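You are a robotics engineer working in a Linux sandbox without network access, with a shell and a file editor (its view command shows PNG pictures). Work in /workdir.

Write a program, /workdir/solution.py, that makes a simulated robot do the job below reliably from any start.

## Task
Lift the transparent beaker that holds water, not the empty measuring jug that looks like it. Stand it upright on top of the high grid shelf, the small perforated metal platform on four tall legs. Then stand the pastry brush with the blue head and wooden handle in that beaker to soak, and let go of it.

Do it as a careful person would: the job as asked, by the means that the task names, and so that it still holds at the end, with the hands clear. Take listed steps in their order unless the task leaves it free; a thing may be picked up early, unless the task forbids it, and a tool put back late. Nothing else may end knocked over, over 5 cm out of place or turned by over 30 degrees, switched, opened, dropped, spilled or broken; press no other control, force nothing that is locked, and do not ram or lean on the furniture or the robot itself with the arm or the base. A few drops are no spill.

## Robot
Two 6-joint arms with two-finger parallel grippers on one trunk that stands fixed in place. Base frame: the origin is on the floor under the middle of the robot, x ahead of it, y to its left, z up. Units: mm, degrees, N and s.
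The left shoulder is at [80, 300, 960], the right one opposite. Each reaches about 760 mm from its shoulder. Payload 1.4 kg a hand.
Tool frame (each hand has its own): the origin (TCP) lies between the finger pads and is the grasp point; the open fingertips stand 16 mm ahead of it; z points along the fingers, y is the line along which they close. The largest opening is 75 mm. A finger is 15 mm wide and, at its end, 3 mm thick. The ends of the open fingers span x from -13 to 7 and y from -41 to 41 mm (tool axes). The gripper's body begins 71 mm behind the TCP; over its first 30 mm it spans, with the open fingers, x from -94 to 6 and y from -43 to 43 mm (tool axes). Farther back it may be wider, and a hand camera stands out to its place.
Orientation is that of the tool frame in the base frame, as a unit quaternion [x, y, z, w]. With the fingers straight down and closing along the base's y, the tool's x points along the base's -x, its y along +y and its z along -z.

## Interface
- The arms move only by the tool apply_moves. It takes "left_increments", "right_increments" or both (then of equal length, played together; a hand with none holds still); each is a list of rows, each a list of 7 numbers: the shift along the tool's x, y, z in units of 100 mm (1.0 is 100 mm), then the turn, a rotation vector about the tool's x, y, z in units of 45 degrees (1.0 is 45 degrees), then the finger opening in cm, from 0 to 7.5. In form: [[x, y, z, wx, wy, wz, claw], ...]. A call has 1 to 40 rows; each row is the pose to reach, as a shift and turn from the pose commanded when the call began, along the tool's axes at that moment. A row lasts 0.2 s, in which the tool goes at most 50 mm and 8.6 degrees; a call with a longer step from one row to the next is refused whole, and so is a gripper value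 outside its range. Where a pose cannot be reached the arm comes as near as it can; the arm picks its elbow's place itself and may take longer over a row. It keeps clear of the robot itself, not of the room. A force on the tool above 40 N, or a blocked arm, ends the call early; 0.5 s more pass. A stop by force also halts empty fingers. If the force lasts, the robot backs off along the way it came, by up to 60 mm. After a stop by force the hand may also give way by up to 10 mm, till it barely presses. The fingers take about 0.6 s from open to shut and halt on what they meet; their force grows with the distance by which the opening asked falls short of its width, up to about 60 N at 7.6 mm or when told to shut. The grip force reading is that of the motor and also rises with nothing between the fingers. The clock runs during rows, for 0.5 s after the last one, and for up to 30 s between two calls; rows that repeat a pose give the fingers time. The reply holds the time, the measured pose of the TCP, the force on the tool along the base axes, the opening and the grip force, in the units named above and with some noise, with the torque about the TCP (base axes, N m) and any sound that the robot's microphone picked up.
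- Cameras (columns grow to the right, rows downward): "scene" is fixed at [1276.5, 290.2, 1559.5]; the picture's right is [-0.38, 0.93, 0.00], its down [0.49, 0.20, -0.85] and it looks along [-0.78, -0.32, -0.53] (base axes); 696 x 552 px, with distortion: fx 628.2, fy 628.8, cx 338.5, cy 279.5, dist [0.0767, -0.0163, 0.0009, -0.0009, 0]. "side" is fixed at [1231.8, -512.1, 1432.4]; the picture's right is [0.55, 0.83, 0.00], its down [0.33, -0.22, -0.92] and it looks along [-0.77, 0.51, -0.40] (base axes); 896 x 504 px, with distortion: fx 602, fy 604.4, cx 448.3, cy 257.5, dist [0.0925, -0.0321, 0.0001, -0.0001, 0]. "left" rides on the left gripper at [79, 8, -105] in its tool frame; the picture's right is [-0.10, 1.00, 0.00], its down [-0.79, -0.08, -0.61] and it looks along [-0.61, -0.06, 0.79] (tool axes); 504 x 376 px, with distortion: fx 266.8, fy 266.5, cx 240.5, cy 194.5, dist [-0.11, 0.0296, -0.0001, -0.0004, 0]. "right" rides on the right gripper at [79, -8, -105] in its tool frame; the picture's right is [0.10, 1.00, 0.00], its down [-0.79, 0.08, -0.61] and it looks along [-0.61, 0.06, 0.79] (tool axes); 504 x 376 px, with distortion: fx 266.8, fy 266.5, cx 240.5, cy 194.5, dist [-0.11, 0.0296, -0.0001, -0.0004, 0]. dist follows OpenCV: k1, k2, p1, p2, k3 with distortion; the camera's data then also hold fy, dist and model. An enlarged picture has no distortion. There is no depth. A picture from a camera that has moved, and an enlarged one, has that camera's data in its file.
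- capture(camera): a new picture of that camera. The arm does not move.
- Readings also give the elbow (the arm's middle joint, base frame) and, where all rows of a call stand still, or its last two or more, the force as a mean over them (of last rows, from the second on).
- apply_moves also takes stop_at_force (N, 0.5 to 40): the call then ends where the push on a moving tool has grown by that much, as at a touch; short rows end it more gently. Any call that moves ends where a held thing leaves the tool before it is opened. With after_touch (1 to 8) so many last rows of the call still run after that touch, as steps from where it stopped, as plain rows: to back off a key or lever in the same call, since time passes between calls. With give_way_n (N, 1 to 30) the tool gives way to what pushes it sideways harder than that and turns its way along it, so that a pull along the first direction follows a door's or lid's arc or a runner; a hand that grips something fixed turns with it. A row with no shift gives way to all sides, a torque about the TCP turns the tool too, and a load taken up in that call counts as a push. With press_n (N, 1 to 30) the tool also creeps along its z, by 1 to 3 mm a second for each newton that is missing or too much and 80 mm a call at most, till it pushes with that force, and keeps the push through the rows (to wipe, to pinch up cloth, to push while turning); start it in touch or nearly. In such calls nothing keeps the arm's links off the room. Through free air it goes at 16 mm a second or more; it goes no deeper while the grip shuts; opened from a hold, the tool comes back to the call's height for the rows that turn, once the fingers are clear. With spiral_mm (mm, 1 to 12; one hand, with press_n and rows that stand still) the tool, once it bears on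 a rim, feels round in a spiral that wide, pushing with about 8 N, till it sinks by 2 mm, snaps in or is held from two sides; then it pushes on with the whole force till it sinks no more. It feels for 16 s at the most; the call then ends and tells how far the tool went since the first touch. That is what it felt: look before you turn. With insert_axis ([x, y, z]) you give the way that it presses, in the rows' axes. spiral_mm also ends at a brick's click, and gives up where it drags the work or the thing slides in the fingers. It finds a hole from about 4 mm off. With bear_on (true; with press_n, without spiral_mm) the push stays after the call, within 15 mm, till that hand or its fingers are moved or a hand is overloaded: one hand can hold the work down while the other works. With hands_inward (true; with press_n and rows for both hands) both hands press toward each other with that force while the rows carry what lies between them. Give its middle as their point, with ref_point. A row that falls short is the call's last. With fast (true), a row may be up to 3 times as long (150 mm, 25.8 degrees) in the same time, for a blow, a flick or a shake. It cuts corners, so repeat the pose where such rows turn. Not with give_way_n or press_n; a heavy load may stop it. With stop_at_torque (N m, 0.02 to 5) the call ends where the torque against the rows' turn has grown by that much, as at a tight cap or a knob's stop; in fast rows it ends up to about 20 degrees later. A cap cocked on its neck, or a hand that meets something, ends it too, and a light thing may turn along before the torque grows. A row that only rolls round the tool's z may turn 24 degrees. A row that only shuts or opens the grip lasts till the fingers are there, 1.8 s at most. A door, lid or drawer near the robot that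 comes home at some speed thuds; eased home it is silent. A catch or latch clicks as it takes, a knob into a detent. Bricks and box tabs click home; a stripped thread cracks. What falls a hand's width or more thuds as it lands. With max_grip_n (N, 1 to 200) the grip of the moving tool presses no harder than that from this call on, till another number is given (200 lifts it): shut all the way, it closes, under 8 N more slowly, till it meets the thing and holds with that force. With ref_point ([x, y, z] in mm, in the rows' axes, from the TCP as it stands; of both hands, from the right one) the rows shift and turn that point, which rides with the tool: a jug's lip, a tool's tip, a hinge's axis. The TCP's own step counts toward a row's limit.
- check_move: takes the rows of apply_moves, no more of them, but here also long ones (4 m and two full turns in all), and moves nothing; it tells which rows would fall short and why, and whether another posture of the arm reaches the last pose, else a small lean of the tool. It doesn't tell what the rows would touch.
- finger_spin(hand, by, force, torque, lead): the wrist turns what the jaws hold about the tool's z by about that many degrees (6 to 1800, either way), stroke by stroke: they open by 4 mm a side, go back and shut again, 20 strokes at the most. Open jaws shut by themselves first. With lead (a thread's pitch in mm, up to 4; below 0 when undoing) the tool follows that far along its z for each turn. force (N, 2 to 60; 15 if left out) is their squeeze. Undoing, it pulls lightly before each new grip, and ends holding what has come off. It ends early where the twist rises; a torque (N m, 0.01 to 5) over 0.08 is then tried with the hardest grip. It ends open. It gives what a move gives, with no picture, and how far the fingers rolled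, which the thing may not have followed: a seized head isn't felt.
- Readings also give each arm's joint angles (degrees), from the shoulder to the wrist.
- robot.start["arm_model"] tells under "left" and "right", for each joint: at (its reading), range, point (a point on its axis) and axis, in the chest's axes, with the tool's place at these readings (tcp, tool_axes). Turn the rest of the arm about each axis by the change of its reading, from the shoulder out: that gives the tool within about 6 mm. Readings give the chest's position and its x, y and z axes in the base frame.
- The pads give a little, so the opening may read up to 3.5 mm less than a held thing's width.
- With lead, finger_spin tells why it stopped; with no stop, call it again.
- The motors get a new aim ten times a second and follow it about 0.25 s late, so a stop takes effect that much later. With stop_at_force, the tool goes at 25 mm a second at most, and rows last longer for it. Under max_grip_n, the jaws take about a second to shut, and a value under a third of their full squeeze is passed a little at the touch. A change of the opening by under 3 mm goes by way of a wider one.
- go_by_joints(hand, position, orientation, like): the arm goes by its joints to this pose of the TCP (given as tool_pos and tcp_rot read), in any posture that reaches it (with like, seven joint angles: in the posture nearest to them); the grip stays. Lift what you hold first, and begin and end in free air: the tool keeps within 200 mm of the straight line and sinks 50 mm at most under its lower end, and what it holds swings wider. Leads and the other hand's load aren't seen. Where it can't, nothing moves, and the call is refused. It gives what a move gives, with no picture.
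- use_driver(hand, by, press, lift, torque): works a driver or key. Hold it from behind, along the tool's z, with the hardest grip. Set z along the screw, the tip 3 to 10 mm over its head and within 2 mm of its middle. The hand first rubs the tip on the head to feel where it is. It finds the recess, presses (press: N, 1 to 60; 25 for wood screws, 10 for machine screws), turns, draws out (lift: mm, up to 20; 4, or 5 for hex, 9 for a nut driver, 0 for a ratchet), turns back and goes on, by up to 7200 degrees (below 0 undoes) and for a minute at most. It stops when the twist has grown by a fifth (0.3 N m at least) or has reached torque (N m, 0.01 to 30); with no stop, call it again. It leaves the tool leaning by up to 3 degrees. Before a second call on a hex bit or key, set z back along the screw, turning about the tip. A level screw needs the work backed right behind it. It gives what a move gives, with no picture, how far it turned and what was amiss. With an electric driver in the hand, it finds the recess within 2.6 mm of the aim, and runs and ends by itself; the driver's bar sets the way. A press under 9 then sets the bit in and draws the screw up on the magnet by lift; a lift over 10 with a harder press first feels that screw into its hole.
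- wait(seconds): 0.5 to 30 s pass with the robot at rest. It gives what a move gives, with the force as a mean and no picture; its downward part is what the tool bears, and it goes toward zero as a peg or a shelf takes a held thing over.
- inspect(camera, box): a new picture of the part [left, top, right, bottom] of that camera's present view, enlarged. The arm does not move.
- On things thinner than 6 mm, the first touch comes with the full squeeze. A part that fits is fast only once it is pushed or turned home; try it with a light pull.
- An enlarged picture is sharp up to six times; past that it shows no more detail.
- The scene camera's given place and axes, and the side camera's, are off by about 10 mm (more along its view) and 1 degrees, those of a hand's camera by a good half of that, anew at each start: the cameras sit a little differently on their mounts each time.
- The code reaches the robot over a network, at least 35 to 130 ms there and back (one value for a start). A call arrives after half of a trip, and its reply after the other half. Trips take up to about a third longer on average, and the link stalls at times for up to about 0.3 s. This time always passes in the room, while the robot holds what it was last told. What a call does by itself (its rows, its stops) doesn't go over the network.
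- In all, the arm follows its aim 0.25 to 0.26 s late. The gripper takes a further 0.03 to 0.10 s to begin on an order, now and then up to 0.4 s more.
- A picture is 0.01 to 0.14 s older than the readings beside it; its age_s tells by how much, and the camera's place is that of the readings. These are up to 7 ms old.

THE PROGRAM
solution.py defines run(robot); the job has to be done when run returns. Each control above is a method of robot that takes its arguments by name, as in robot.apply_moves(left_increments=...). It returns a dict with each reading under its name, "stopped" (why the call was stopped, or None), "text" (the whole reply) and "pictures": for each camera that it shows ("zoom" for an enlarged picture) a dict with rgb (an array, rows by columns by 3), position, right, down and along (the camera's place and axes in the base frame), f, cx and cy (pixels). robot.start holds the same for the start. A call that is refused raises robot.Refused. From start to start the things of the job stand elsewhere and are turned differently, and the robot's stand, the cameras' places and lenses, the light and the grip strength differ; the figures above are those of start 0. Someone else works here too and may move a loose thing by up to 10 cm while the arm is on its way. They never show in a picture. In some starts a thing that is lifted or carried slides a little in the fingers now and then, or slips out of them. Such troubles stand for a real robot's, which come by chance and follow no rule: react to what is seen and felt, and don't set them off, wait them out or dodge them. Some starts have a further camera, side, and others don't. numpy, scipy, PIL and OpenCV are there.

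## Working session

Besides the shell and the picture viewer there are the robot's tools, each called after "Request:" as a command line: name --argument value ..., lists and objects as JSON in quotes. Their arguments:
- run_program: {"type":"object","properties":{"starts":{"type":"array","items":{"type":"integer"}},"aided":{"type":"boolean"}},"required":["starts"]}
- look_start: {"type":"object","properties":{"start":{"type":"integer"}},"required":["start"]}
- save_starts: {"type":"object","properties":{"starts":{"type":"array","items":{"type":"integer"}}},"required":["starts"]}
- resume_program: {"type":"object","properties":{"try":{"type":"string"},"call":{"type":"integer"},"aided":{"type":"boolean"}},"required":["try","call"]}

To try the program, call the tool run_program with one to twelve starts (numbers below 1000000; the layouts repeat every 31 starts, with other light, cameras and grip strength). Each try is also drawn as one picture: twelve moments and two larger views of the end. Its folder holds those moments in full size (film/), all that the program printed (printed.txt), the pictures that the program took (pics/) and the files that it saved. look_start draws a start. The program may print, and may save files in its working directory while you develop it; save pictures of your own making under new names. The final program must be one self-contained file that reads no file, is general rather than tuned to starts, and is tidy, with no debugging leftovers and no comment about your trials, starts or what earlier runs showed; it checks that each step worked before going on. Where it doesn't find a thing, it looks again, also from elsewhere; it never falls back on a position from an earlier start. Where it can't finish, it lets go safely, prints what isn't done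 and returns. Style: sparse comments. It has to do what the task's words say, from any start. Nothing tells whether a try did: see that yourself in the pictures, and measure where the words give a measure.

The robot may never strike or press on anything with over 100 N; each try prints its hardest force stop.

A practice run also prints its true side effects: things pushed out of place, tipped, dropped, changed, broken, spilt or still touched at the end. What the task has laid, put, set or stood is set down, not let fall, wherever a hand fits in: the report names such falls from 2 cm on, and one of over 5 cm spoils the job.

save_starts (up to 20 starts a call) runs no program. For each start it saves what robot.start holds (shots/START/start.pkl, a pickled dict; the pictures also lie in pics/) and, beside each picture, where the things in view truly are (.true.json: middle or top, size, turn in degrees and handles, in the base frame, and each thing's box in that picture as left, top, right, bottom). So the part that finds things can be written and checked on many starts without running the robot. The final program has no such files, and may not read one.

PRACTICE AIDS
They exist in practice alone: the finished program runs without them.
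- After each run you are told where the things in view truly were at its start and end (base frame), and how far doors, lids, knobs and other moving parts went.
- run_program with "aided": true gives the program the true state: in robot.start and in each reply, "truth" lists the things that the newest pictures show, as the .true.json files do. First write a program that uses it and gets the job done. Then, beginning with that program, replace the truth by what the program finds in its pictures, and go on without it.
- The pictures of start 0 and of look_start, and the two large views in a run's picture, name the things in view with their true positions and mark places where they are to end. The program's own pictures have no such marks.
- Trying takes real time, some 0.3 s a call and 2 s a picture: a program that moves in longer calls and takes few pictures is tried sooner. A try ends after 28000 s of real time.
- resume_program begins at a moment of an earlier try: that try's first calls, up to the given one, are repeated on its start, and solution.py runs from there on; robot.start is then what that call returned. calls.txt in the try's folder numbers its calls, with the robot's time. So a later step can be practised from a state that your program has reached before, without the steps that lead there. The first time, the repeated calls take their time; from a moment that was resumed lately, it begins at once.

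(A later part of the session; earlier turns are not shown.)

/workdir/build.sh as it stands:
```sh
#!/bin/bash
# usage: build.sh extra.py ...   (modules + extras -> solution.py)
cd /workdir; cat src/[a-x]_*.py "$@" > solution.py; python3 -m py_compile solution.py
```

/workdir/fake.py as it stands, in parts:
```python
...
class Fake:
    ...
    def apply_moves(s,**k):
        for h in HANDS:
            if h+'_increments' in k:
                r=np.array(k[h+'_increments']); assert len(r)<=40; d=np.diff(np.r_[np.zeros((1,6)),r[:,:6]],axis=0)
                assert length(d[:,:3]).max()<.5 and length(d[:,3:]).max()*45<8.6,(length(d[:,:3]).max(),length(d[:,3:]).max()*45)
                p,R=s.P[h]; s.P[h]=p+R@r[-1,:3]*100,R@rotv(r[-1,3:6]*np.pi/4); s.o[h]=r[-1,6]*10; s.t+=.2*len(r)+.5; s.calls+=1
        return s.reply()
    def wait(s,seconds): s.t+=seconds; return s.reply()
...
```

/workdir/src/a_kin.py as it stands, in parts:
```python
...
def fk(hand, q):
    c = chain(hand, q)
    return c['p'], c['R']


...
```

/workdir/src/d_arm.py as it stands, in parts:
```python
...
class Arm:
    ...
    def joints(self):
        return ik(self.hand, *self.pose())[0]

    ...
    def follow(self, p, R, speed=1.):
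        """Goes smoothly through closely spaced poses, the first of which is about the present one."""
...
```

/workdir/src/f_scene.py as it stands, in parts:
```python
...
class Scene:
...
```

```bash
cd /workdir && grep -n '!!' runs/030_*/printed.txt runs/029_*/printed.txt runs/028_*/printed.txt 2>/dev/null | cut -c1-560 | head -30; echo; cat runs/030_start21/printed.txt | cut -c1-260 | head -80
```

```text
runs/030_start16/printed.txt:32:   !! t=582  from [-30.9  59.   41.9  51.7 -25.3  39.7] to [-30.2  53.4  36.9  61.6 -25.1  39.1] 21 read [-30.8  58.   42.9  50.8 -25.2  39.6] F [-1.6  1.5 -0.3] other [ 2.  -4.7 79.1 70.5 -2.4 -3.6]
runs/030_start16/printed.txt:47:   !! t=767  from [-30.7  60.3  40.1  52.4 -24.9  39.3] to [-29.9  52.7  38.   60.3 -24.4  38.4] 21 read [-30.2  54.2  39.1  58.4 -24.7  39. ] F [ 1.6 -0.6  0.4] other [ 2.2 -4.5 79.2 70.2 -2.6 -3.6]
runs/030_start2/printed.txt:9:   !! t=257  from [ 20.8  65.3  28.    5.9   8.9 -10. ] to [26.4 66.7 27.   7.  -1.5 -6.9] 12 read [26.2 67.1 26.2  8.4 -1.1 -6.8] F [-1.2 -0.9  0.7] other [ 1.  -8.1 81.2 66.4 -1.2 -1.4]
runs/030_start2/printed.txt:18:   !! t=384  from [ 21.1  62.7  31.2  10.   23.4 -15.4] to [ 30.3  61.8  34.8   8.4 -14.6  -2.6] 32 read [ 29.6  60.6  36.8   6.8 -11.9  -3.7] F [ 1.4  1.1 -1.3] other [ 1.1 -7.7 81.  66.3 -1.5 -0.9]
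runs/030_start2/printed.txt:50:   !! t=855  from [-12.5  50.3  59.3  33.  -37.6  42.4] to [-12.5  50.3  59.3  33.  -37.6  42.4] 7 read [-12.6  51.8  57.8  33.5 -38.5  43.4] F [1.3 0.  0.6] other [-0.7 -2.6 76.8 72.   1.9 -1.5]
runs/030_start2/printed.txt:96:   !! t=1556  from [ -8.3  38.6  64.3  33.7 -42.9 -26.9] to [ -8.5  29.6  79.   17.7 -41.2 -91.2] 30 read [ -8.5  32.4  75.8  21.5 -41.3 -79.6] F [-0.2  0.6 -0.3] other [-0.  -2.8 78.2 70.6  1.3 -1.6]
runs/030_start2/printed.txt:104:   !! t=1645  from [-32.4  56.4  51.2  22.6 -17.   11.5] to [-33.1  48.5  51.4  29.8 -16.   10.6] 24 read [-32.9  49.5  51.6  29.7 -16.1  11.1] F [-6.5  4.7 -1.5] other [ 0.  -2.6 78.2 70.6  1.  -1.7]
runs/030_start21/printed.txt:11:   !! t=294 left hand out of reach, approached as far as the arm can: row 9 (row 9: the arm would meet the other arm; short by 6.0 mm and 2.0 degrees) from [-49.9  42.8  69.3  12.4  48.3 -29. ] to [-40.1  39.8  74.5  -0.7  23.5  -5.8] 14 read [-42.2  41.5  72.9   1.8  27.8  -9.9] F [ 3.5 -5.4  0.2] other [ 38.5  41.8  39.3  49.5 -22.7  68.1]
runs/030_start21/printed.txt:13:   !! t=295 right hand out of reach, approached as far as the arm can: row 3 (row 3: the arm would meet the other arm; short by 4.0 mm and 1.0 degrees) from [ 38.7  42.4  39.5  49.5 -23.1  68.7] to [ 45.1  12.2  57.3  35.  -42.4  65.9] 23 read [ 38.7  41.2  40.4  48.6 -23.5  68.6] F [9.2 8.1 4.3] other [-42.2  41.5  72.9   1.8  27.8  -9.9]
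runs/030_start21/printed.txt:15:   !! t=296 right hand out of reach, approached as far as the arm can: row 1 (row 1: the arm would meet the other arm; short by 9.0 mm and 1.0 degrees) from [ 38.7  41.2  40.4  48.6 -23.5  68.6] to [33.3 19.7 44.7 37.8 -6.2 61.6] 21 read [ 38.7  41.1  40.6  48.4 -23.5  68.6] F [4.  3.  1.3] other [-42.2  41.5  72.9   1.8  27.8  -9.9]
runs/030_start21/printed.txt:17:   !! t=297 right hand out of reach, approached as far as the arm can: row 1 (row 1: the arm would meet the other arm; short by 9.0 mm and 2.0 degrees) from [ 38.7  41.1  40.6  48.4 -23.5  68.6] to [ 37.6  29.9  47.2  43.  -16.2  76.2] 11 read [ 38.7  41.1  40.6  48.4 -23.5  68.6] F [3.8 3.2 0.6] other [-42.2  41.5  72.9   1.8  27.8  -9.9]
runs/030_start21/printed.txt:19:   !! t=298 right hand out of reach, approached as far as the arm can: row 1 (row 1: the arm would meet the other arm; short by 8.0 mm and 1.0 degrees) from [ 38.7  41.1  40.6  48.4 -23.5  68.6] to [ 36.3  26.8  49.1  27.8 -22.5  55.5] 15 read [ 38.7  41.1  40.6  48.5 -23.5  68.6] F [3.3 3.  0.5] other [-42.2  41.5  72.9   1.8  27.8  -9.9]
runs/030_start21/printed.txt:21:   !! t=299 right hand out of reach, approached as far as the arm can: row 1 (row 1: the arm would meet the other arm; short by 11.0 mm and 2.0 degrees) from [ 38.7  41.1  40.6  48.5 -23.5  68.6] to [ 37.3  37.5  43.3  44.9 -27.   66.9] 7 read [ 38.7  41.1  40.6  48.5 -23.5  68.6] F [3.  2.8 2.5] other [-42.2  41.5  72.9   1.8  27.8  -9.9]
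runs/030_start21/printed.txt:23:   !! t=300 right hand out of reach, approached as far as the arm can: row 1 (row 1: the arm would meet the other arm; short by 7.0 mm and 1.0 degrees) from [ 38.7  41.1  40.6  48.5 -23.5  68.6] to [ 27.5  13.4  58.1  19.5 -54.6  57.7] 29 read [ 38.7  41.1  40.6  48.5 -23.5  68.6] F [3.3 3.4 0.3] other [-42.2  41.5  72.9   1.8  27.8  -9.9]
runs/030_start21/printed.txt:25:   !! t=301 right hand out of reach, approached as far as the arm can: row 1 (row 1: the arm would meet the other arm; short by 10.0 mm and 1.0 degrees) from [ 38.7  41.1  40.6  48.5 -23.5  68.6] to [ 49.6  22.7  42.9  37.9 -22.3  58.1] 21 read [ 38.7  41.1  40.5  48.5 -23.5  68.6] F [4.  3.1 1.3] other [-42.2  41.5  72.9   1.8  27.8  -9.9]
runs/030_start21/printed.txt:27:   !! t=302 right hand out of reach, approached as far as the arm can: row 1 (row 1: the arm would meet the other arm; short by 7.0 mm and 1.0 degrees) from [ 38.7  41.1  40.5  48.5 -23.5  68.6] to [39.8 25.3 54.3 41.  -1.  88.2] 19 read [ 38.7  41.1  40.5  48.5 -23.5  68.6] F [3.2 2.6 0.7] other [-42.2  41.5  72.9   1.8  27.8  -9.9]
runs/030_start21/printed.txt:29:   !! t=303 left hand out of reach, approached as far as the arm can: row 2 (row 2: the arm would meet the other arm; short by 5.0 mm and 1.0 degrees) from [-42.2  41.5  72.9   1.8  27.8  -9.9] to [-14.   22.6  84.7  -7.3 -23.5  59.9] 34 read [-42.   41.4  72.8   2.1  27.6  -9.8] F [ 3.9 -5.3 -0.9] other [ 38.7  41.1  40.5  48.5 -23.5  68.6]
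runs/030_start21/printed.txt:31:   !! t=304 left hand out of reach, approached as far as the arm can: row 1 (row 1: the arm would meet the other arm; short by 6.0 mm and 1.0 degrees) from [-42.   41.4  72.8   2.1  27.6  -9.8] to [-48.1  22.6  97.2 -11.5  35.7 -49.4] 20 read [-42.   41.4  72.8   2.1  27.6  -9.8] F [ 5.1 -5.3  0.4] other [ 38.7  41.1  40.5  48.5 -23.5  68.6]
runs/030_start21/printed.txt:33:   !! t=305 right hand out of reach, approached as far as the arm can: row 1 (row 1: the arm would meet the other arm; short by 9.0 mm and 1.0 degrees) from [ 38.7  41.1  40.5  48.5 -23.5  68.6] to [ 34.1  17.5  46.8  36.1 -24.9  63.9] 22 read [ 38.7  41.2  40.3  48.6 -23.6  68.7] F [2.9 3.9 1.2] other [-42.   41.4  72.8   2.1  27.6  -9.8]
runs/030_start21/printed.txt:35:   !! t=306 right hand out of reach, approached as far as the arm can: row 1 (row 1: the arm would meet the other arm; short by 11.0 mm and 1.0 degrees) from [ 38.7  41.2  40.3  48.6 -23.6  68.7] to [ 35.4  35.9  41.9  44.  -19.1  60. ] 8 read [ 38.7  41.2  40.3  48.6 -23.6  68.7] F [3.1 3.4 1. ] other [-42.   41.4  72.8   2.1  27.6  -9.8]
runs/030_start21/printed.txt:37:   !! t=307 right hand out of reach, approached as far as the arm can: row 1 (row 1: the arm would meet the other arm; short by 10.0 mm and 1.0 degrees) from [ 38.7  41.2  40.3  48.6 -23.6  68.7] to [ 25.2  25.7  44.6  36.3 -29.8  71.6] 22 read [ 38.7  41.2  40.3  48.6 -23.6  68.7] F [2.4 2.8 0.3] other [-42.   41.4  72.8   2.1  27.6  -9.8]
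runs/030_start21/printed.txt:39:   !! t=308 right hand out of reach, approached as far as the arm can: row 1 (row 1: the arm would meet the other arm; short by 7.0 mm and 1.0 degrees) from [ 38.7  41.2  40.3  48.6 -23.6  68.7] to [19.6 22.7 52.6 13.   1.6 62.4] 24 read [ 38.7  41.1  40.6  48.3 -23.5  68.6] F [2.5 2.2 0.1] other [-42.   41.4  72.8   2.1  27.6  -9.8]
runs/030_start21/printed.txt:41:   !! t=309 right hand out of reach, approached as far as the arm can: row 1 (row 1: the arm would meet the other arm; short by 7.0 mm and 1.0 degrees) from [ 38.7  41.1  40.6  48.3 -23.5  68.6] to [ 39.1  24.7  52.9  25.2 -12.2  66.2] 17 read [ 38.7  41.1  40.6  48.3 -23.5  68.6] F [2.9 3.6 1.6] other [-42.   41.4  72.8   2.1  27.6  -9.8]
runs/030_start21/printed.txt:43:   !! t=310 right hand out of reach, approached as far as the arm can: row 1 (row 1: the arm would meet the other arm; short by 9.0 mm and 1.0 degrees) from [ 38.7  41.1  40.6  48.3 -23.5  68.6] to [ 32.6  23.9  48.7  46.6 -26.6  72.8] 15 read [ 38.7  41.1  40.6  48.3 -23.5  68.6] F [3.2 2.6 0.4] other [-42.   41.4  72.8   2.1  27.6  -9.8]
runs/030_start21/printed.txt:45:   !! t=311 right hand out of reach, approached as far as the arm can: row 1 (row 1: the arm would meet the other arm; short by 8.0 mm and 1.0 degrees) from [ 38.7  41.1  40.6  48.3 -23.5  68.6] to [ 36.3  10.9  46.7  41.7 -14.8  74.1] 26 read [ 38.7  41.   40.6  48.3 -23.6  68.7] F [3.1 2.1 0.9] other [-42.   41.4  72.8   2.1  27.6  -9.8]
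runs/030_start21/printed.txt:47:   !! t=312 right hand out of reach, approached as far as the arm can: row 1 (row 1: the arm would meet the other arm; short by 7.0 mm and 0.0 degrees) from [ 38.7  41.   40.6  48.3 -23.6  68.7] to [ 34.   21.3  45.2  55.3 -17.   68.3] 16 read [ 38.7  41.1  40.6  48.3 -23.6  68.7] F [3.5 2.5 0.8] other [-42.   41.4  72.8   2.1  27.6  -9.8]
runs/030_start21/printed.txt:49:   !! t=313 left hand out of reach, approached as far as the arm can: row 1 (row 1: the arm would meet the other arm; short by 3.0 mm and 1.0 degrees) from [-42.   41.4  72.8   2.1  27.6  -9.8] to [-59.1  18.3 111.4 -31.5  54.9  72.4] 39 read [-42.   41.3  73.    1.9  27.6  -9.8] F [ 2.8 -4.6 -0.4] other [ 38.7  41.1  40.6  48.3 -23.6  68.7]
runs/030_start21/printed.txt:51:   !! t=313 left hand out of reach, approached as far as the arm can: row 1 (row 1: the arm would meet the other arm; short by 6.0 mm and 1.0 degrees) from [-42.   41.3  73.    1.9  27.6  -9.8] to [-54.3   4.3 122.7 -40.1  16.5 -72.8] 40 read [-42.   41.4  73.    1.9  27.6  -9.8] F [ 3.4 -5.4 -0.4] other [ 38.7  41.1  40.6  48.3 -23.6  68.7]
runs/030_start21/printed.txt:53:   !! t=314 left hand out of reach, approached as far as the arm can: row 1 (row 1: the arm would meet the other arm; short by 6.0 mm and 1.0 degrees) from [-42.   41.4  73.    1.9  27.6  -9.8] to [-43.9  22.2  97.4 -10.7  12.5  28.3] 19 read [-42.   41.3  73.    1.9  27.6  -9.8] F [ 4.1 -4.8  0.3] other [ 38.7  41.1  40.6  48.3 -23.6  68.7]
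runs/030_start21/printed.txt:55:   !! t=315 left hand out of reach, approached as far as the arm can: row 1 (row 1: the arm would meet the other arm; short by 4.0 mm and 0.0 degrees) from [-42.   41.3  73.    1.9  27.6  -9.8] to [ -3.2  30.9  79.8   0.8 -26.   66.6] 33 read [-42.   41.3  73.    1.9  27.6  -9.8] F [ 3.5 -5.  -0.4] other [ 38.7  41.1  40.6  48.3 -23.6  68.7]

off [0.3 0.7 0.7] 7
    found seen [ 667.1 -101.2  876.9] -87 views 9 true [669.0, -102.0, 877.0] -86.0 0 
plan left 34.0 [-86.5   0.   70. ] pitch 25 8.9 8.9 [ 679.4 -100.5  873.6] -27
    sight ev 0.61 handle 1.00/1.00 moved [ 1.2 -1.   0.1] tilt 0
    sight ev 0.67 handle 0.95/0.95 moved [-1.5 -3.8 -0.4] tilt 0
    shut  open left 18.5
    raised  open left 18.4
    sight ev 0.69 handle 0.60/0.60 moved [6.1 9.6 3.4] tilt 1
    hover true [677.0, -98.0, 882.0] -19.0 2  open left 18.3
    borne  open left 18.2
   !! t=294 left hand out of reach, approached as far as the arm can: row 9 (row 9: the arm would meet the other arm; short by 6.0 mm and 2.0 degrees) from [-49.9  42.8  69.3  12.4  48.3 -29. ] to [-40.1  39.8  74.5  -0.7  23.5  -5.8] 14 read [-42.2  41.5  72.
the left arm could not reach a pose
   !! t=295 right hand out of reach, approached as far as the arm can: row 3 (row 3: the arm would meet the other arm; short by 4.0 mm and 1.0 degrees) from [ 38.7  42.4  39.5  49.5 -23.1  68.7] to [ 45.1  12.2  57.3  35.  -42.4  65.9] 23 read [ 38.7  41.2  40
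the right arm could not reach a pose
   !! t=296 right hand out of reach, approached as far as the arm can: row 1 (row 1: the arm would meet the other arm; short by 9.0 mm and 1.0 degrees) from [ 38.7  41.2  40.4  48.6 -23.5  68.6] to [33.3 19.7 44.7 37.8 -6.2 61.6] 21 read [ 38.7  41.1  40.6  48
the right arm could not reach a pose
   !! t=297 right hand out of reach, approached as far as the arm can: row 1 (row 1: the arm would meet the other arm; short by 9.0 mm and 2.0 degrees) from [ 38.7  41.1  40.6  48.4 -23.5  68.6] to [ 37.6  29.9  47.2  43.  -16.2  76.2] 11 read [ 38.7  41.1  40
the right arm could not reach a pose
   !! t=298 right hand out of reach, approached as far as the arm can: row 1 (row 1: the arm would meet the other arm; short by 8.0 mm and 1.0 degrees) from [ 38.7  41.1  40.6  48.4 -23.5  68.6] to [ 36.3  26.8  49.1  27.8 -22.5  55.5] 15 read [ 38.7  41.1  40
the right arm could not reach a pose
   !! t=299 right hand out of reach, approached as far as the arm can: row 1 (row 1: the arm would meet the other arm; short by 11.0 mm and 2.0 degrees) from [ 38.7  41.1  40.6  48.5 -23.5  68.6] to [ 37.3  37.5  43.3  44.9 -27.   66.9] 7 read [ 38.7  41.1  40
the right arm could not reach a pose
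   !! t=300 right hand out of reach, approached as far as the arm can: row 1 (row 1: the arm would meet the other arm; short by 7.0 mm and 1.0 degrees) from [ 38.7  41.1  40.6  48.5 -23.5  68.6] to [ 27.5  13.4  58.1  19.5 -54.6  57.7] 29 read [ 38.7  41.1  40
the right arm could not reach a pose
   !! t=301 right hand out of reach, approached as far as the arm can: row 1 (row 1: the arm would meet the other arm; short by 10.0 mm and 1.0 degrees) from [ 38.7  41.1  40.6  48.5 -23.5  68.6] to [ 49.6  22.7  42.9  37.9 -22.3  58.1] 21 read [ 38.7  41.1  4
the right arm could not reach a pose
   !! t=302 right hand out of reach, approached as far as the arm can: row 1 (row 1: the arm would meet the other arm; short by 7.0 mm and 1.0 degrees) from [ 38.7  41.1  40.5  48.5 -23.5  68.6] to [39.8 25.3 54.3 41.  -1.  88.2] 19 read [ 38.7  41.1  40.5  48
the right arm could not reach a pose
   !! t=303 left hand out of reach, approached as far as the arm can: row 2 (row 2: the arm would meet the other arm; short by 5.0 mm and 1.0 degrees) from [-42.2  41.5  72.9   1.8  27.8  -9.9] to [-14.   22.6  84.7  -7.3 -23.5  59.9] 34 read [-42.   41.4  72.
the left arm could not reach a pose
   !! t=304 left hand out of reach, approached as far as the arm can: row 1 (row 1: the arm would meet the other arm; short by 6.0 mm and 1.0 degrees) from [-42.   41.4  72.8   2.1  27.6  -9.8] to [-48.1  22.6  97.2 -11.5  35.7 -49.4] 20 read [-42.   41.4  72.
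the left arm could not reach a pose
   !! t=305 right hand out of reach, approached as far as the arm can: row 1 (row 1: the arm would meet the other arm; short by 9.0 mm and 1.0 degrees) from [ 38.7  41.1  40.5  48.5 -23.5  68.6] to [ 34.1  17.5  46.8  36.1 -24.9  63.9] 22 read [ 38.7  41.2  40
the right arm could not reach a pose
   !! t=306 right hand out of reach, approached as far as the arm can: row 1 (row 1: the arm would meet the other arm; short by 11.0 mm and 1.0 degrees) from [ 38.7  41.2  40.3  48.6 -23.6  68.7] to [ 35.4  35.9  41.9  44.  -19.1  60. ] 8 read [ 38.7  41.2  40
the right arm could not reach a pose
   !! t=307 right hand out of reach, approached as far as the arm can: row 1 (row 1: the arm would meet the other arm; short by 10.0 mm and 1.0 degrees) from [ 38.7  41.2  40.3  48.6 -23.6  68.7] to [ 25.2  25.7  44.6  36.3 -29.8  71.6] 22 read [ 38.7  41.2  4
the right arm could not reach a pose
   !! t=308 right hand out of reach, approached as far as the arm can: row 1 (row 1: the arm would meet the other arm; short by 7.0 mm and 1.0 degrees) from [ 38.7  41.2  40.3  48.6 -23.6  68.7] to [19.6 22.7 52.6 13.   1.6 62.4] 24 read [ 38.7  41.1  40.6  48
the right arm could not reach a pose
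   !! t=309 right hand out of reach, approached as far as the arm can: row 1 (row 1: the arm would meet the other arm; short by 7.0 mm and 1.0 degrees) from [ 38.7  41.1  40.6  48.3 -23.5  68.6] to [ 39.1  24.7  52.9  25.2 -12.2  66.2] 17 read [ 38.7  41.1  40
the right arm could not reach a pose
   !! t=310 right hand out of reach, approached as far as the arm can: row 1 (row 1: the arm would meet the other arm; short by 9.0 mm and 1.0 degrees) from [ 38.7  41.1  40.6  48.3 -23.5  68.6] to [ 32.6  23.9  48.7  46.6 -26.6  72.8] 15 read [ 38.7  41.1  40
the right arm could not reach a pose
   !! t=311 right hand out of reach, approached as far as the arm can: row 1 (row 1: the arm would meet the other arm; short by 8.0 mm and 1.0 degrees) from [ 38.7  41.1  40.6  48.3 -23.5  68.6] to [ 36.3  10.9  46.7  41.7 -14.8  74.1] 26 read [ 38.7  41.   40
the right arm could not reach a pose
   !! t=312 right hand out of reach, approached as far as the arm can: row 1 (row 1: the arm would meet the other arm; short by 7.0 mm and 0.0 degrees) from [ 38.7  41.   40.6  48.3 -23.6  68.7] to [ 34.   21.3  45.2  55.3 -17.   68.3] 16 read [ 38.7  41.1  40
the right arm could not reach a pose
   !! t=313 left hand out of reach, approached as far as the arm can: row 1 (row 1: the arm would meet the other arm; short by 3.0 mm and 1.0 degrees) from [-42.   41.4  72.8   2.1  27.6  -9.8] to [-59.1  18.3 111.4 -31.5  54.9  72.4] 39 read [-42.   41.3  73.
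the left arm could not reach a pose
   !! t=313 left hand out of reach, approached as far as the arm can: row 1 (row 1: the arm would meet the other arm; short by 6.0 mm and 1.0 degrees) from [-42.   41.3  73.    1.9  27.6  -9.8] to [-54.3   4.3 122.7 -40.1  16.5 -72.8] 40 read [-42.   41.4  73.
the left arm could not reach a pose
   !! t=314 left hand out of reach, approached as far as the arm can: row 1 (row 1: the arm would meet the other arm; short by 6.0 mm and 1.0 degrees) from [-42.   41.4  73.    1.9  27.6  -9.8] to [-43.9  22.2  97.4 -10.7  12.5  28.3] 19 read [-42.   41.3  73.
the left arm could not reach a pose
   !! t=315 left hand out of reach, approached as far as the arm can: row 1 (row 1: the arm would meet the other arm; short by 4.0 mm and 0.0 degrees) from [-42.   41.3  73.    1.9  27.6  -9.8] to [ -3.2  30.9  79.8   0.8 -26.   66.6] 33 read [-42.   41.3  73.
the left arm could not reach a pose
   !! t=316 left hand out of reach, approached as far as the arm can: row 1 (row 1: the arm would meet the other arm; short by 4.0 mm and 0.0 degrees) from [-42.   41.3  73.    1.9  27.6  -9.8] to [-14.6  26.1  85.2   1.   -5.8  71.4] 35 read [-42.   41.3  73.
the left arm could not reach a pose
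   !! t=317 left hand out of reach, approached as far as the arm can: row 1 (row 1: the arm would meet the other arm; short by 4.0 mm and 0.0 degrees) from [-42.   41.3  73.    1.9  27.6  -9.8] to [-11.4  32.3  66.5  17.5  -7.4  60.4] 31 read [-42.   41.3  73.
the left arm could not reach a pose
   !! t=318 left hand out of reach, approached as far as the arm can: row 1 (row 1: the arm would meet the other arm; short by 7.0 mm and 1.0 degrees) from [-42.   41.3  73.    1.9  27.6  -9.8] to [-37.   29.7  80.7  -4.8  15.7  17.9] 15 read [-42.   41.3  73.
the left arm could not reach a pose
   !! t=319 right hand out of reach, approached as far as the arm can: row 1 (row 1: the arm would meet the other arm; short by 6.0 mm and 1.0 degrees) from [ 38.7  41.1  40.6  48.3 -23.6  68.7] to [ 34.1  41.9  42.1  38.7 -16.3  66.8] 8 read [ 38.7  41.   40.
the right arm could not reach a pose
   !! t=320 right hand out of reach, approached as far as the arm can: row 1 (row 1: the arm would meet the other arm; short by 7.0 mm and 1.0 degrees) from [ 38.7  41.   40.7  48.1 -23.6  68.7] to [ 35.1  27.4  50.   23.6 -14.4  39.7] 19 read [ 38.7  41.   40
the right arm could not reach a pose
   !! t=321 right hand out of reach, approached as far as the arm can: row 1 (row 1: the arm would meet the other arm; short by 7.0 mm and 1.0 degrees) from [ 38.7  41.   40.7  48.2 -23.6  68.7] to [34.  28.4 48.4 24.2 -4.9 45. ] 19 read [ 38.7  41.   40.6  48
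the right arm could not reach a pose
   !! t=322 right hand out of reach, approached as far as the arm can: row 1 (row 1: the arm would meet the other arm; short by 7.0 mm and 1.0 degrees) from [ 38.7  41.   40.6  48.2 -23.6  68.7] to [ 39.3  42.3  41.6  42.7 -22.1  59.8] 8 read [ 38.8  41.   40.
the right arm could not reach a pose
   !! t=323 right hand out of reach, approached as far as the arm can: row 1 (row 1: the arm would meet the other arm; short by 8.0 mm and 1.0 degrees) from [ 38.8  41.   40.7  48.1 -23.6  68.6] to [29.1 21.3 56.8 33.9 -5.6 73.2] 15 read [ 38.8  41.   40.6  48
the right arm could not reach a pose
   !! t=324 right hand out of reach, approached as far as the arm can: row 1 (row 1: the arm would meet the other arm; short by 9.0 mm and 1.0 degrees) from [ 38.8  41.   40.6  48.2 -23.6  68.6] to [ 40.5  21.2  45.4  38.6 -10.5  58.7] 19 read [ 38.8  41.   40
the right arm could not reach a pose
   !! t=325 right hand out of reach, approached as far as the arm can: row 1 (row 1: the arm would meet the other arm; short by 9.0 mm and 1.0 degrees) from [ 38.8  41.   40.5  48.2 -23.6  68.6] to [ 31.3  28.6  47.8  35.4 -27.1  73.8] 15 read [ 38.7  41.1  40
the right arm could not reach a pose
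   !! t=326 right hand out of reach, approached as far as the arm can: row 1 (row 1: the arm would meet the other arm; short by 8.0 mm and 1.0 degrees) from [ 38.7  41.1  40.5  48.3 -23.5  68.8] to [ 36.9  27.   49.5  32.  -37.8  58.5] 15 read [ 38.8  41.2  40
the right arm could not reach a pose
   !! t=327 left hand out of reach, approached as far as the arm can: row 1 (row 1: the arm would meet the other arm; short by 7.0 mm and 1.0 degrees) from [-42.   41.3  73.    1.9  27.6  -9.8] to [-31.4  33.5  84.4  -8.8   6.6  13.8] 14 read [-42.   41.1  73.
the left arm could not reach a pose
```

```bash
cd /workdir && grep -v '^    \(sight\|#\)' runs/030_start2/printed.txt | cut -c1-150 | head -75; ls runs/030_start2; cat tmp/q7.py
```

```text
off [-1.4 -1.1  0.4] 7
    found seen [777.2 -59.8 875.7] 93 views 9 true [775.0, -58.0, 877.0] 91.0 0 
plan right 24.0 [ 38.9  32.7 108.6] pitch 15 1.8 0.8 [703.9 -31.  872.1] 63
    shut  open right 4.2
    shut  open right 5.3
    raised  open right 5.3
   !! t=257  from [ 20.8  65.3  28.    5.9   8.9 -10. ] to [26.4 66.7 27.   7.  -1.5 -6.9] 12 read [26.2 67.1 26.2  8.4 -1.1 -6.8] F [-1.2 -0.9  0.7] 
the right arm was stopped: stopped in row 12 (right hand): the held thing left the tool; the commanded pose is now the measured one
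    found seen [744.6 -28.4 877. ] 76 views 14 true [745.0, -28.0, 877.0] 74.0 0 
plan right 24.0 [ 29.8  44.6 107.2] pitch 17 4.2 3.8 [707.3 -29.5 873.4] 46
    shut  open right 3.1
    shut  open right 4.7
    raised  open right 4.7
   !! t=384  from [ 21.1  62.7  31.2  10.   23.4 -15.4] to [ 30.3  61.8  34.8   8.4 -14.6  -2.6] 32 read [ 29.6  60.6  36.8   6.8 -11.9  -3.7] F [ 1.4
the right arm was stopped: stopped in row 27 (right hand): the held thing left the tool; the commanded pose is now the measured one
    found seen [716.6 -26.1 877.1] 53 views 19 true [718.0, -25.0, 877.0] 53.0 0 
plan right 34.0 [-86.5   0.   70. ] pitch 25 8.3 8.3 [ 629.1 -253.6 1041.4] 50
    shut  open right 17.4
    raised  open right 17.4
    hover true [632.0, -252.0, 1087.0] 51.0 1  open right 17.3
    borne  open right 17.4
    found seen [ 630.1 -253.2 1044.8] 51 views 25 true [631.0, -253.0, 1045.0] 52.0 0 
    foundb [617.  104.5 869.2] 77 views 28 err [1. 3. 3.] axis 1 
pick left place 105.0 pitch 51.0 lean -6.0 twist 30.0 score -3.2
    down [ 6.8 12.7 17.6 23.6] q [-13.  53.  53.  42. -32.  52.] trim [ 0.3 -1.2  1.4 -0.8  0.1 -1. ] 
    shut 
the fingers did not get the brush
    foundb [623.2 104.2 868. ] 77 views 33 err [1. 1. 2.] axis 2 
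pick left place 105.0 pitch 48.0 lean -6.0 twist 30.0 score -3.4
    down [ 5.3 11.2 16.8 22.7] q [-13.  52.  55.  38. -35.  51.] trim [ 0.3 -1.6  1.6 -0.8 -0.1 -1.1] 
    shut 
the fingers did not get the brush
    foundb [622.5 104.6 869.7] 79 views 38 err [-0.  5.  4.] axis 5 
pick left place 90.0 pitch 42.0 lean 0.0 twist 30.0 score -3.6
    down [ 5.2  6.3 17.6 18.6] q [-13.  52.  58.  34. -38.  43.] trim [ 0.3 -1.3  1.2 -0.8  0.  -0.9] 
   !! t=855  from [-12.5  50.3  59.3  33.  -37.6  42.4] to [-12.5  50.3  59.3  33.  -37.6  42.4] 7 read [-12.6  51.8  57.8  33.5 -38.5  43.4] F [1.3 0
the left arm was stopped: stopped in row 1 (left hand): the held thing left the tool; the commanded pose is now the measured one
    foundb [620.3 102.1 869.8] 85 views 43 err [1. 5. 4.] axis 2 
pick left place 122.0 pitch 45.0 lean -6.0 twist 15.0 score -2.3
    down [12.  17.7 24.1 29.8] q [ -9.  56.  48.  47. -41.  61.] trim [ 0.3 -0.5  0.1 -0.3 -0.4  0. ] 
    shut 
the fingers did not get the brush
the right arm is off its way
    foundb [627.8 100.8 866.2] 84 views 48 err [-0.  0.  0.] axis 1 
pick left place 75.0 pitch 45.0 lean 0.0 twist 30.0 score -3.9
    down [ 9.2  9.4 21.5 21.7] q [-15.  54.  54.  34. -36.  38.] trim [ 0.2 -0.5  0.7 -0.7 -0.2 -0.1] 
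    shut 
the fingers did not get the brush
    foundb [628.5  99.4 863.7] 84 views 53 err [ 1. -2. -2.] axis 1 
pick left place 122.0 pitch 51.0 lean -12.0 twist 15.0 score -4.1
    down [ 9.  19.5 19.9 30.3] q [-12.  52.  55.  41. -35.  62.] trim [ 0.2 -0.3  0.4 -0.7 -0.4 -0. ] 
    shut 
the fingers did not get the brush
    foundb [627.5  98.5 864.7] 83 views 58 err [-0. -2. -1.] axis 1 
pick left place 122.0 pitch 51.0 lean -12.0 twist 15.0 score -4.1
    down [ 4.4 14.7 15.3 25.5] q [-11.  52.  56.  40. -35.  63.] trim [ 0.2 -0.5  0.7 -0.6 -0.2 -0.3] 
    shut 
the fingers did not get the brush
    foundb [628.  100.7 863.5] 84 views 63 err [ 2. -2. -2.] axis 1 
pick left place 122.0 pitch 54.0 lean -12.0 twist 15.0 score -3.8
    down [ 7.7 17.8 18.1 28.1] q [-13.  53.  52.  44. -31.  63.] trim [ 0.2 -0.3 -0.2 -0.1 -0.3 -0.2] 
    shut 
the fingers did not get the brush
    foundb [626.7  99.2 865.1] 84 views 68 err [ 0. -1. -1.] axis 1 
pick left place 122.0 pitch 42.0 lean -6.0 twist 15.0 score -3.7
    down [ 8.3 13.5 20.9 26.2] q [ -8.  57.  48.  46. -45.  63.] trim [ 0.1 -0.3  0.5 -0.4 -0.1 -0.1] 
    shut  open left 16.0
handover [179.4  -0.   -5.2] z [-0.1  0.   1. ] y [ 0. -1.  0.] at [ 609.5   58.4 1016.9] score -0.5
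   !! t=1556  from [ -8.3  38.6  64.3  33.7 -42.9 -26.9] to [ -8.5  29.6  79.   17.7 -41.2 -91.2] 30 read [ -8.5  32.4  75.8  21.5 -41.3 -79.6] F [-0.
the left arm was stopped: stopped in row 22 (left hand): the held thing left the tool; the commanded pose is now the measured one
    foundb [592.7 -73.3 865.6] -84 views 74 err [ 1. -2.  1.] axis 1 
pick left place 105.0 pitch 45.0 lean 0.0 twist 30.0 score -2.8
    down [ 3.4  3.8 15.6 16. ] q [-33.  57.  52.  22. -17.  12.] trim [ 0.1 -0.3  0.3 -0.2 -0.1 -0.2] 
    shut  open left 18.3
   !! t=1645  from [-32.4  56.4  51.2  22.6 -17.   11.5] to [-33.1  48.5  51.4  29.8 -16.   10.6] 24 read [-32.9  49.5  51.6  29.7 -16.1  11.1] F [-6.
calls.txt
film
film.png
pics
printed.txt
solution.py
views.pkl
import sys; sys.path.insert(0,'/workdir/tmp')
from data import *
import glob,re
L={}
def prep(v,n):
    if (n,v.hand) not in L: L[n,v.hand]=Arm(Fake(n),v.hand).lens
    prepare(v,v.hand,L[n,v.hand])
def search_hanging(view,beaker,p,R):
    def rate(p,R): return beaker_match(view,p,R,1.5)
    turn,slide=combos(np.arange(-36,37,3),np.arange(-24,7,3))
    turned=spin(R[:,1],turn); feet=p+apply(turned,beaker.p-p+np.outer(slide,beaker.R[:,2])); turned=turned@beaker.R
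    odds=-np.abs(turn)/200-np.abs(slide)/200
    ks=distinct(np.c_[turn,slide],beaker_match(view,feet,turned)+odds,9,3)
    pivot=(p-beaker.p)@beaker.R
    found=[refine(rate,Beaker(feet[k],turned[k]),[4,4,4],[3,3,5],pivot) for k in ks]
    return found[np.argmax([b.rated(rate) for b in found]+odds[ks])],rate
ims=[]
for name,D,vs in load('028_*')+load('030_*'):
    n=int(name.split('start')[1]); S=[(i,v) for i,v in enumerate(vs) if v.tag=='sight']
    tr=[int(x) for x in re.findall(r'hover true \[.*\] \S+ (\d+)',open(f'runs/{name}/printed.txt').read())]
    held=None; out=[]
    for (i0,v0),(i,v) in zip(S,S[1:]):
        if 30<v0.opening<36 and v.opening<22:
            prep(v0,n); p,R=v0.tool; yaw=np.arange(0,360,3.); Rs=spin(UP,yaw); ps=p-Rs@[-86.5,0,70]+R[:,2]*[6,6,0]
            ps=np.r_[ps,ps-16*UP]; Rs=np.r_[Rs,Rs]
            k=beaker_match(v0,ps,Rs).argmax(); b=refine(lambda p,R:beaker_match(v0,p,R,1.5),Beaker(ps[k],Rs[k]),[3,3,3],[0,0,3],[-86.5,0,70])
            held=b.seen_from(b.at([-86.5,0,round(((p-b.p)[2]-71)/16)*16+70]),R)
        elif v.opening>22: held=None
        if held and v.opening<22:
            prep(v,n); p,R=v.tool; exp=held.carried(p,R); t=time.time()
            b,rate=search_hanging(v,exp,p,R); o=refine(rate,exp,[4,4,6],[4,4,5],[-86.5,0,70])
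            out.append('#%d new ev %.2f t%.0f z%.0f old ev %.2f t%.0f'%(i,b.rated(rate),angle(b.R[:,2],UP),((p-b.p)@b.R)[2],o.rated(rate),angle(o.R[:,2],UP)))
            if angle(b.R[:,2],UP)>7:
                im=v.rgb.copy(); draw_cup(im,v,b); ims.append(label(im,name+out[-1]))
    if out: print(name,tr,'\n    '+'\n    '.join(out))
sheet(ims[-9:],'tmp/m.png',3)
```

```bash
cd /workdir && cat > tmp/t_stop.py <<'EOF'

def run(robot):
    import time
    np.set_printoptions(suppress=True,precision=1)
    sc=Scene(robot); L,R=sc.arms
    R.follow(*fk('right',np.linspace(R.joints(),[0,10,60,50,0,0],40)))
    print('aim-read',R.aim-R.read)
    r=robot.check_move(left_increments=[[0,0,-.1,0,0,0,7.5]]); print(r.keys()); print(r['text'])
    r=robot.check_move(left_increments=[[0,0,-.1,0,0,0,7.5],[-3,0,-.1,0,0,0,7.5],[-6,0,-.1,0,0,0,7.5]]); print(r['text']); print(r['stopped'])
    for k in range(6):
        s=1-2*(k%2)
        r=robot.apply_moves(left_increments=[[0,s*.05*i,0,0,0,0,7.5] for i in range(1,10)],stop_at_force=.5)
        print(r['stopped'],r['right_tool_pos'],r['left_tool_pos'])
        r=robot.wait(seconds=1); print('   ',r['right_tool_pos'])
    r=robot.apply_moves(right_increments=[[0,0,0,0,0,0,7.5]]*4); print('   ',r['right_tool_pos'])
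    t=time.time()
    for k in range(10): robot.check_move(left_increments=[[0,0,-.01*i,0,0,0,7.5] for i in range(40)])
    print('check',time.time()-t)
EOF
./build.sh tmp/t_stop.py
```

```text
(no output)
```

Request:
run_program --starts '[0]' --aided true

```text
start 0: the program ran to its end; ended at 26 s after 26 calls; force stops 0; side effects: none; picture: runs/031_start0/film.png
truly, at the start (base frame, mm): transparent beaker middle [770.0, -71.0, 928.0], turned -4.0 degrees; high grid shelf top [631.0, -252.0, 1041.0], turned 0.0 degrees; pastry brush middle [568.0, -30.0, 866.0], turned -98.0 degrees; measuring cup middle [757.0, 296.0, 877.0], turned 0.0 degrees; wax paper box lid middle [772.0, 520.0, 919.0], turned to 18.6 degrees (shut 0.0, open 130.0); wax paper box middle [769.0, 532.0, 886.0], turned 18.0 degrees; wax paper roll middle [768.0, 534.0, 883.0], turned 18.0 degrees
truly, at the end (base frame, mm): transparent beaker middle [770.0, -71.0, 928.0], turned -4.0 degrees; high grid shelf top [631.0, -252.0, 1041.0], turned 0.0 degrees; pastry brush middle [568.0, -30.0, 866.0], turned -98.0 degrees; measuring cup middle [757.0, 296.0, 877.0], turned 0.0 degrees; wax paper box lid middle [772.0, 520.0, 919.0], turned to 18.6 degrees (shut 0.0, open 130.0); wax paper box middle [769.0, 532.0, 886.0], turned 18.0 degrees; wax paper roll middle [768.0, 534.0, 883.0], turned 18.0 degrees
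truly, parts that move: wax paper box lid turns from 0 (shut) to 130 (open) degrees: 18.6 at the start, 18.6 to 18.6 on the way, 18.6 at the end
aim-read [ 0.2 -0.4 -0.4 -0.5 -0.2  0.2]
dict_keys(['stopped', 'text', 'every row is in reach', 'truth', 'pictures'])
every row is in reach
left hand would fall short: row 2, 3 (row 2: joint 4 at its end (1 is at the shoulder); short by 180.0 mm and 0.0 degrees; no clear posture reaches the last pose from here)
None
stopped in row 2 (left hand): the force on the tool changed by as much as was asked; the commanded pose now lies on the row's line, as far along as the tool got [524.1, -300.0, 1203.3] [397.9, 299.6, 885.8]
    [524.1, -300.0, 1203.3]
stopped in row 1 (left hand): the force on the tool changed by as much as was asked; the commanded pose now lies on the row's line, as far along as the tool got [523.9, -300.4, 1203.4] [397.9, 299.3, 885.9]
    [523.9, -300.4, 1203.4]
stopped in row 2 (left hand): the force on the tool changed by as much as was asked; the commanded pose now lies on the row's line, as far along as the tool got [524.0, -300.6, 1203.4] [398.0, 299.8, 885.9]
    [523.9, -300.6, 1203.4]
stopped in row 2 (left hand): the force on the tool changed by as much as was asked; the commanded pose now lies on the row's line, as far along as the tool got [523.9, -300.9, 1203.4] [397.9, 298.9, 885.7]
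    [523.9, -300.9, 1203.4]
stopped in row 2 (left hand): the force on the tool changed by as much as was asked; the commanded pose now lies on the row's line, as far along as the tool got [524.0, -301.6, 1203.4] [397.8, 299.4, 885.7]
    [524.0, -301.2, 1203.3]
stopped in row 2 (left hand): the force on the tool changed by as much as was asked; the commanded pose now lies on the row's line, as far along as the tool got [524.0, -301.1, 1203.3] [397.9, 298.5, 885.8]
    [524.0, -301.1, 1203.3]
    [524.0, -301.1, 1203.3]
check 1.2880659103393555
```

```bash
cd /workdir && for r in runs/028_* runs/030_*; do echo -n "$r: "; awk '/^plan/{p=($3=="34.0")?"H"$6"/"$7:""} p!=""&&/^ +(shut|raised|hover|borne)/{ if($1=="shut")printf " [%s ",p; if($1=="hover") printf "t%s ",$7; printf "%s ",$NF; if($1=="borne"){printf "]";p=""} }' $r/printed.txt; echo; done; cat tmp/pl1.py
```

```text
runs/028_start1: 
runs/028_start16:  [H70./] 17.1 17.3 t4 17.5 17.5 ] [H70./] 17.8 17.8 t1 17.8 17.8 ]
runs/028_start18:  [H70./] 17.5 17.5 t1 17.5 17.5 ]
runs/028_start20:  [H70./] 17.2 17.4 t0 17.4 17.4 ]
runs/028_start21:  [H70./] 18.5 18.7 t2 18.3 18.3 ] [H70./] 17.8 17.8 t1 17.8 17.7 ]
runs/028_start25:  [H86./] 20.4 20.5 t12 20.5 20.5 ] [H86./] 20.3 20.1 t35 16.7 16.7 ] [H86./] 19.9 19.5 t24 19.5 19.2 ] [H86./] 20.7 20.5 t29 16.8 16.8 ]
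runs/028_start8: 
runs/028_start9:  [H70./] 17.6 17.6 t1 17.6 17.6 ]
runs/030_start16:  [H70./] 17.1 17.1 t1 17.0 17.0 ] [H70./] 18.2 18.2 t1 17.8 17.8 ]
runs/030_start2:  [H70./] 17.4 17.4 t1 17.3 17.4 ]
runs/030_start21:  [H70./] 18.5 18.4 t2 18.3 18.2 ]
runs/030_start23:  [H70./] 17.3 17.3 t0 17.3 17.3 ]
runs/030_start25:  [H70./] 17.5 17.5 t1 17.5 17.5 ]
runs/030_start26:  [H70./] 18.9 17.8 t20 17.8 17.7 ] [H70./] 17.5 17.5 t1 17.4 17.4 ]
runs/030_start29:  [H70./] 17.5 17.5 t2 17.5 17.5 ]
runs/030_start30:  [H70./] 17.5 19.0 t21 17.1 17.1 ]
import sys; sys.path.insert(0,'.')
from fake import *
import fake
Scene.note=lambda *a:None
fake.sight_beaker=lambda sc,grip,b,*a:b
Scene.look=lambda s,arm:SimpleNamespace(p=arm.camera(*arm.pose(),arm.errors)[0],read=arm.read,arm=arm)
def go(sc,n):
    print(n,sc.beaker.p[:2],round(bearing(sc.beaker.R[:,0])))
    for k in range(6):
        t=time.time()
        try: plan=plan_move(sc,k)
        except Trouble as e: print('   !!',e); break
        grip,stand,lift=plan.grip,plan.stand,plan.lift; arm=grip.arm; q=arm.solve(sc.beaker.at(grip.p),sc.beaker.R@grip.R)[0]
        print('    %.1f'%plan.score,'shelf' if lift==40 else 'SHIFT',arm.hand,grip.opening,'pitch',round(np.degrees(np.arcsin(-grip.R[2,2]))),round(grip.merit,1),round(grip.score,1),'q3',round(q[2]),'to',stand.p[:2],round(bearing(stand.R[:,0])),end=' ')
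        g=arm.grip; arm.grip=lambda o,g=g:g(o or 6.)
        try: move_beaker(sc,grip,stand,lift); print('ok %.1f'%(time.time()-t),flush=True)
        except Trouble as e: print('!!',e); continue
        finally: arm.grip=g
        if lift==40: break
if __name__=='__main__':
  for n in map(int,sys.argv[1:]) if sys.argv[1:] else range(31):
    sc=staged(n); sc.brush=None; go(sc,n)
```

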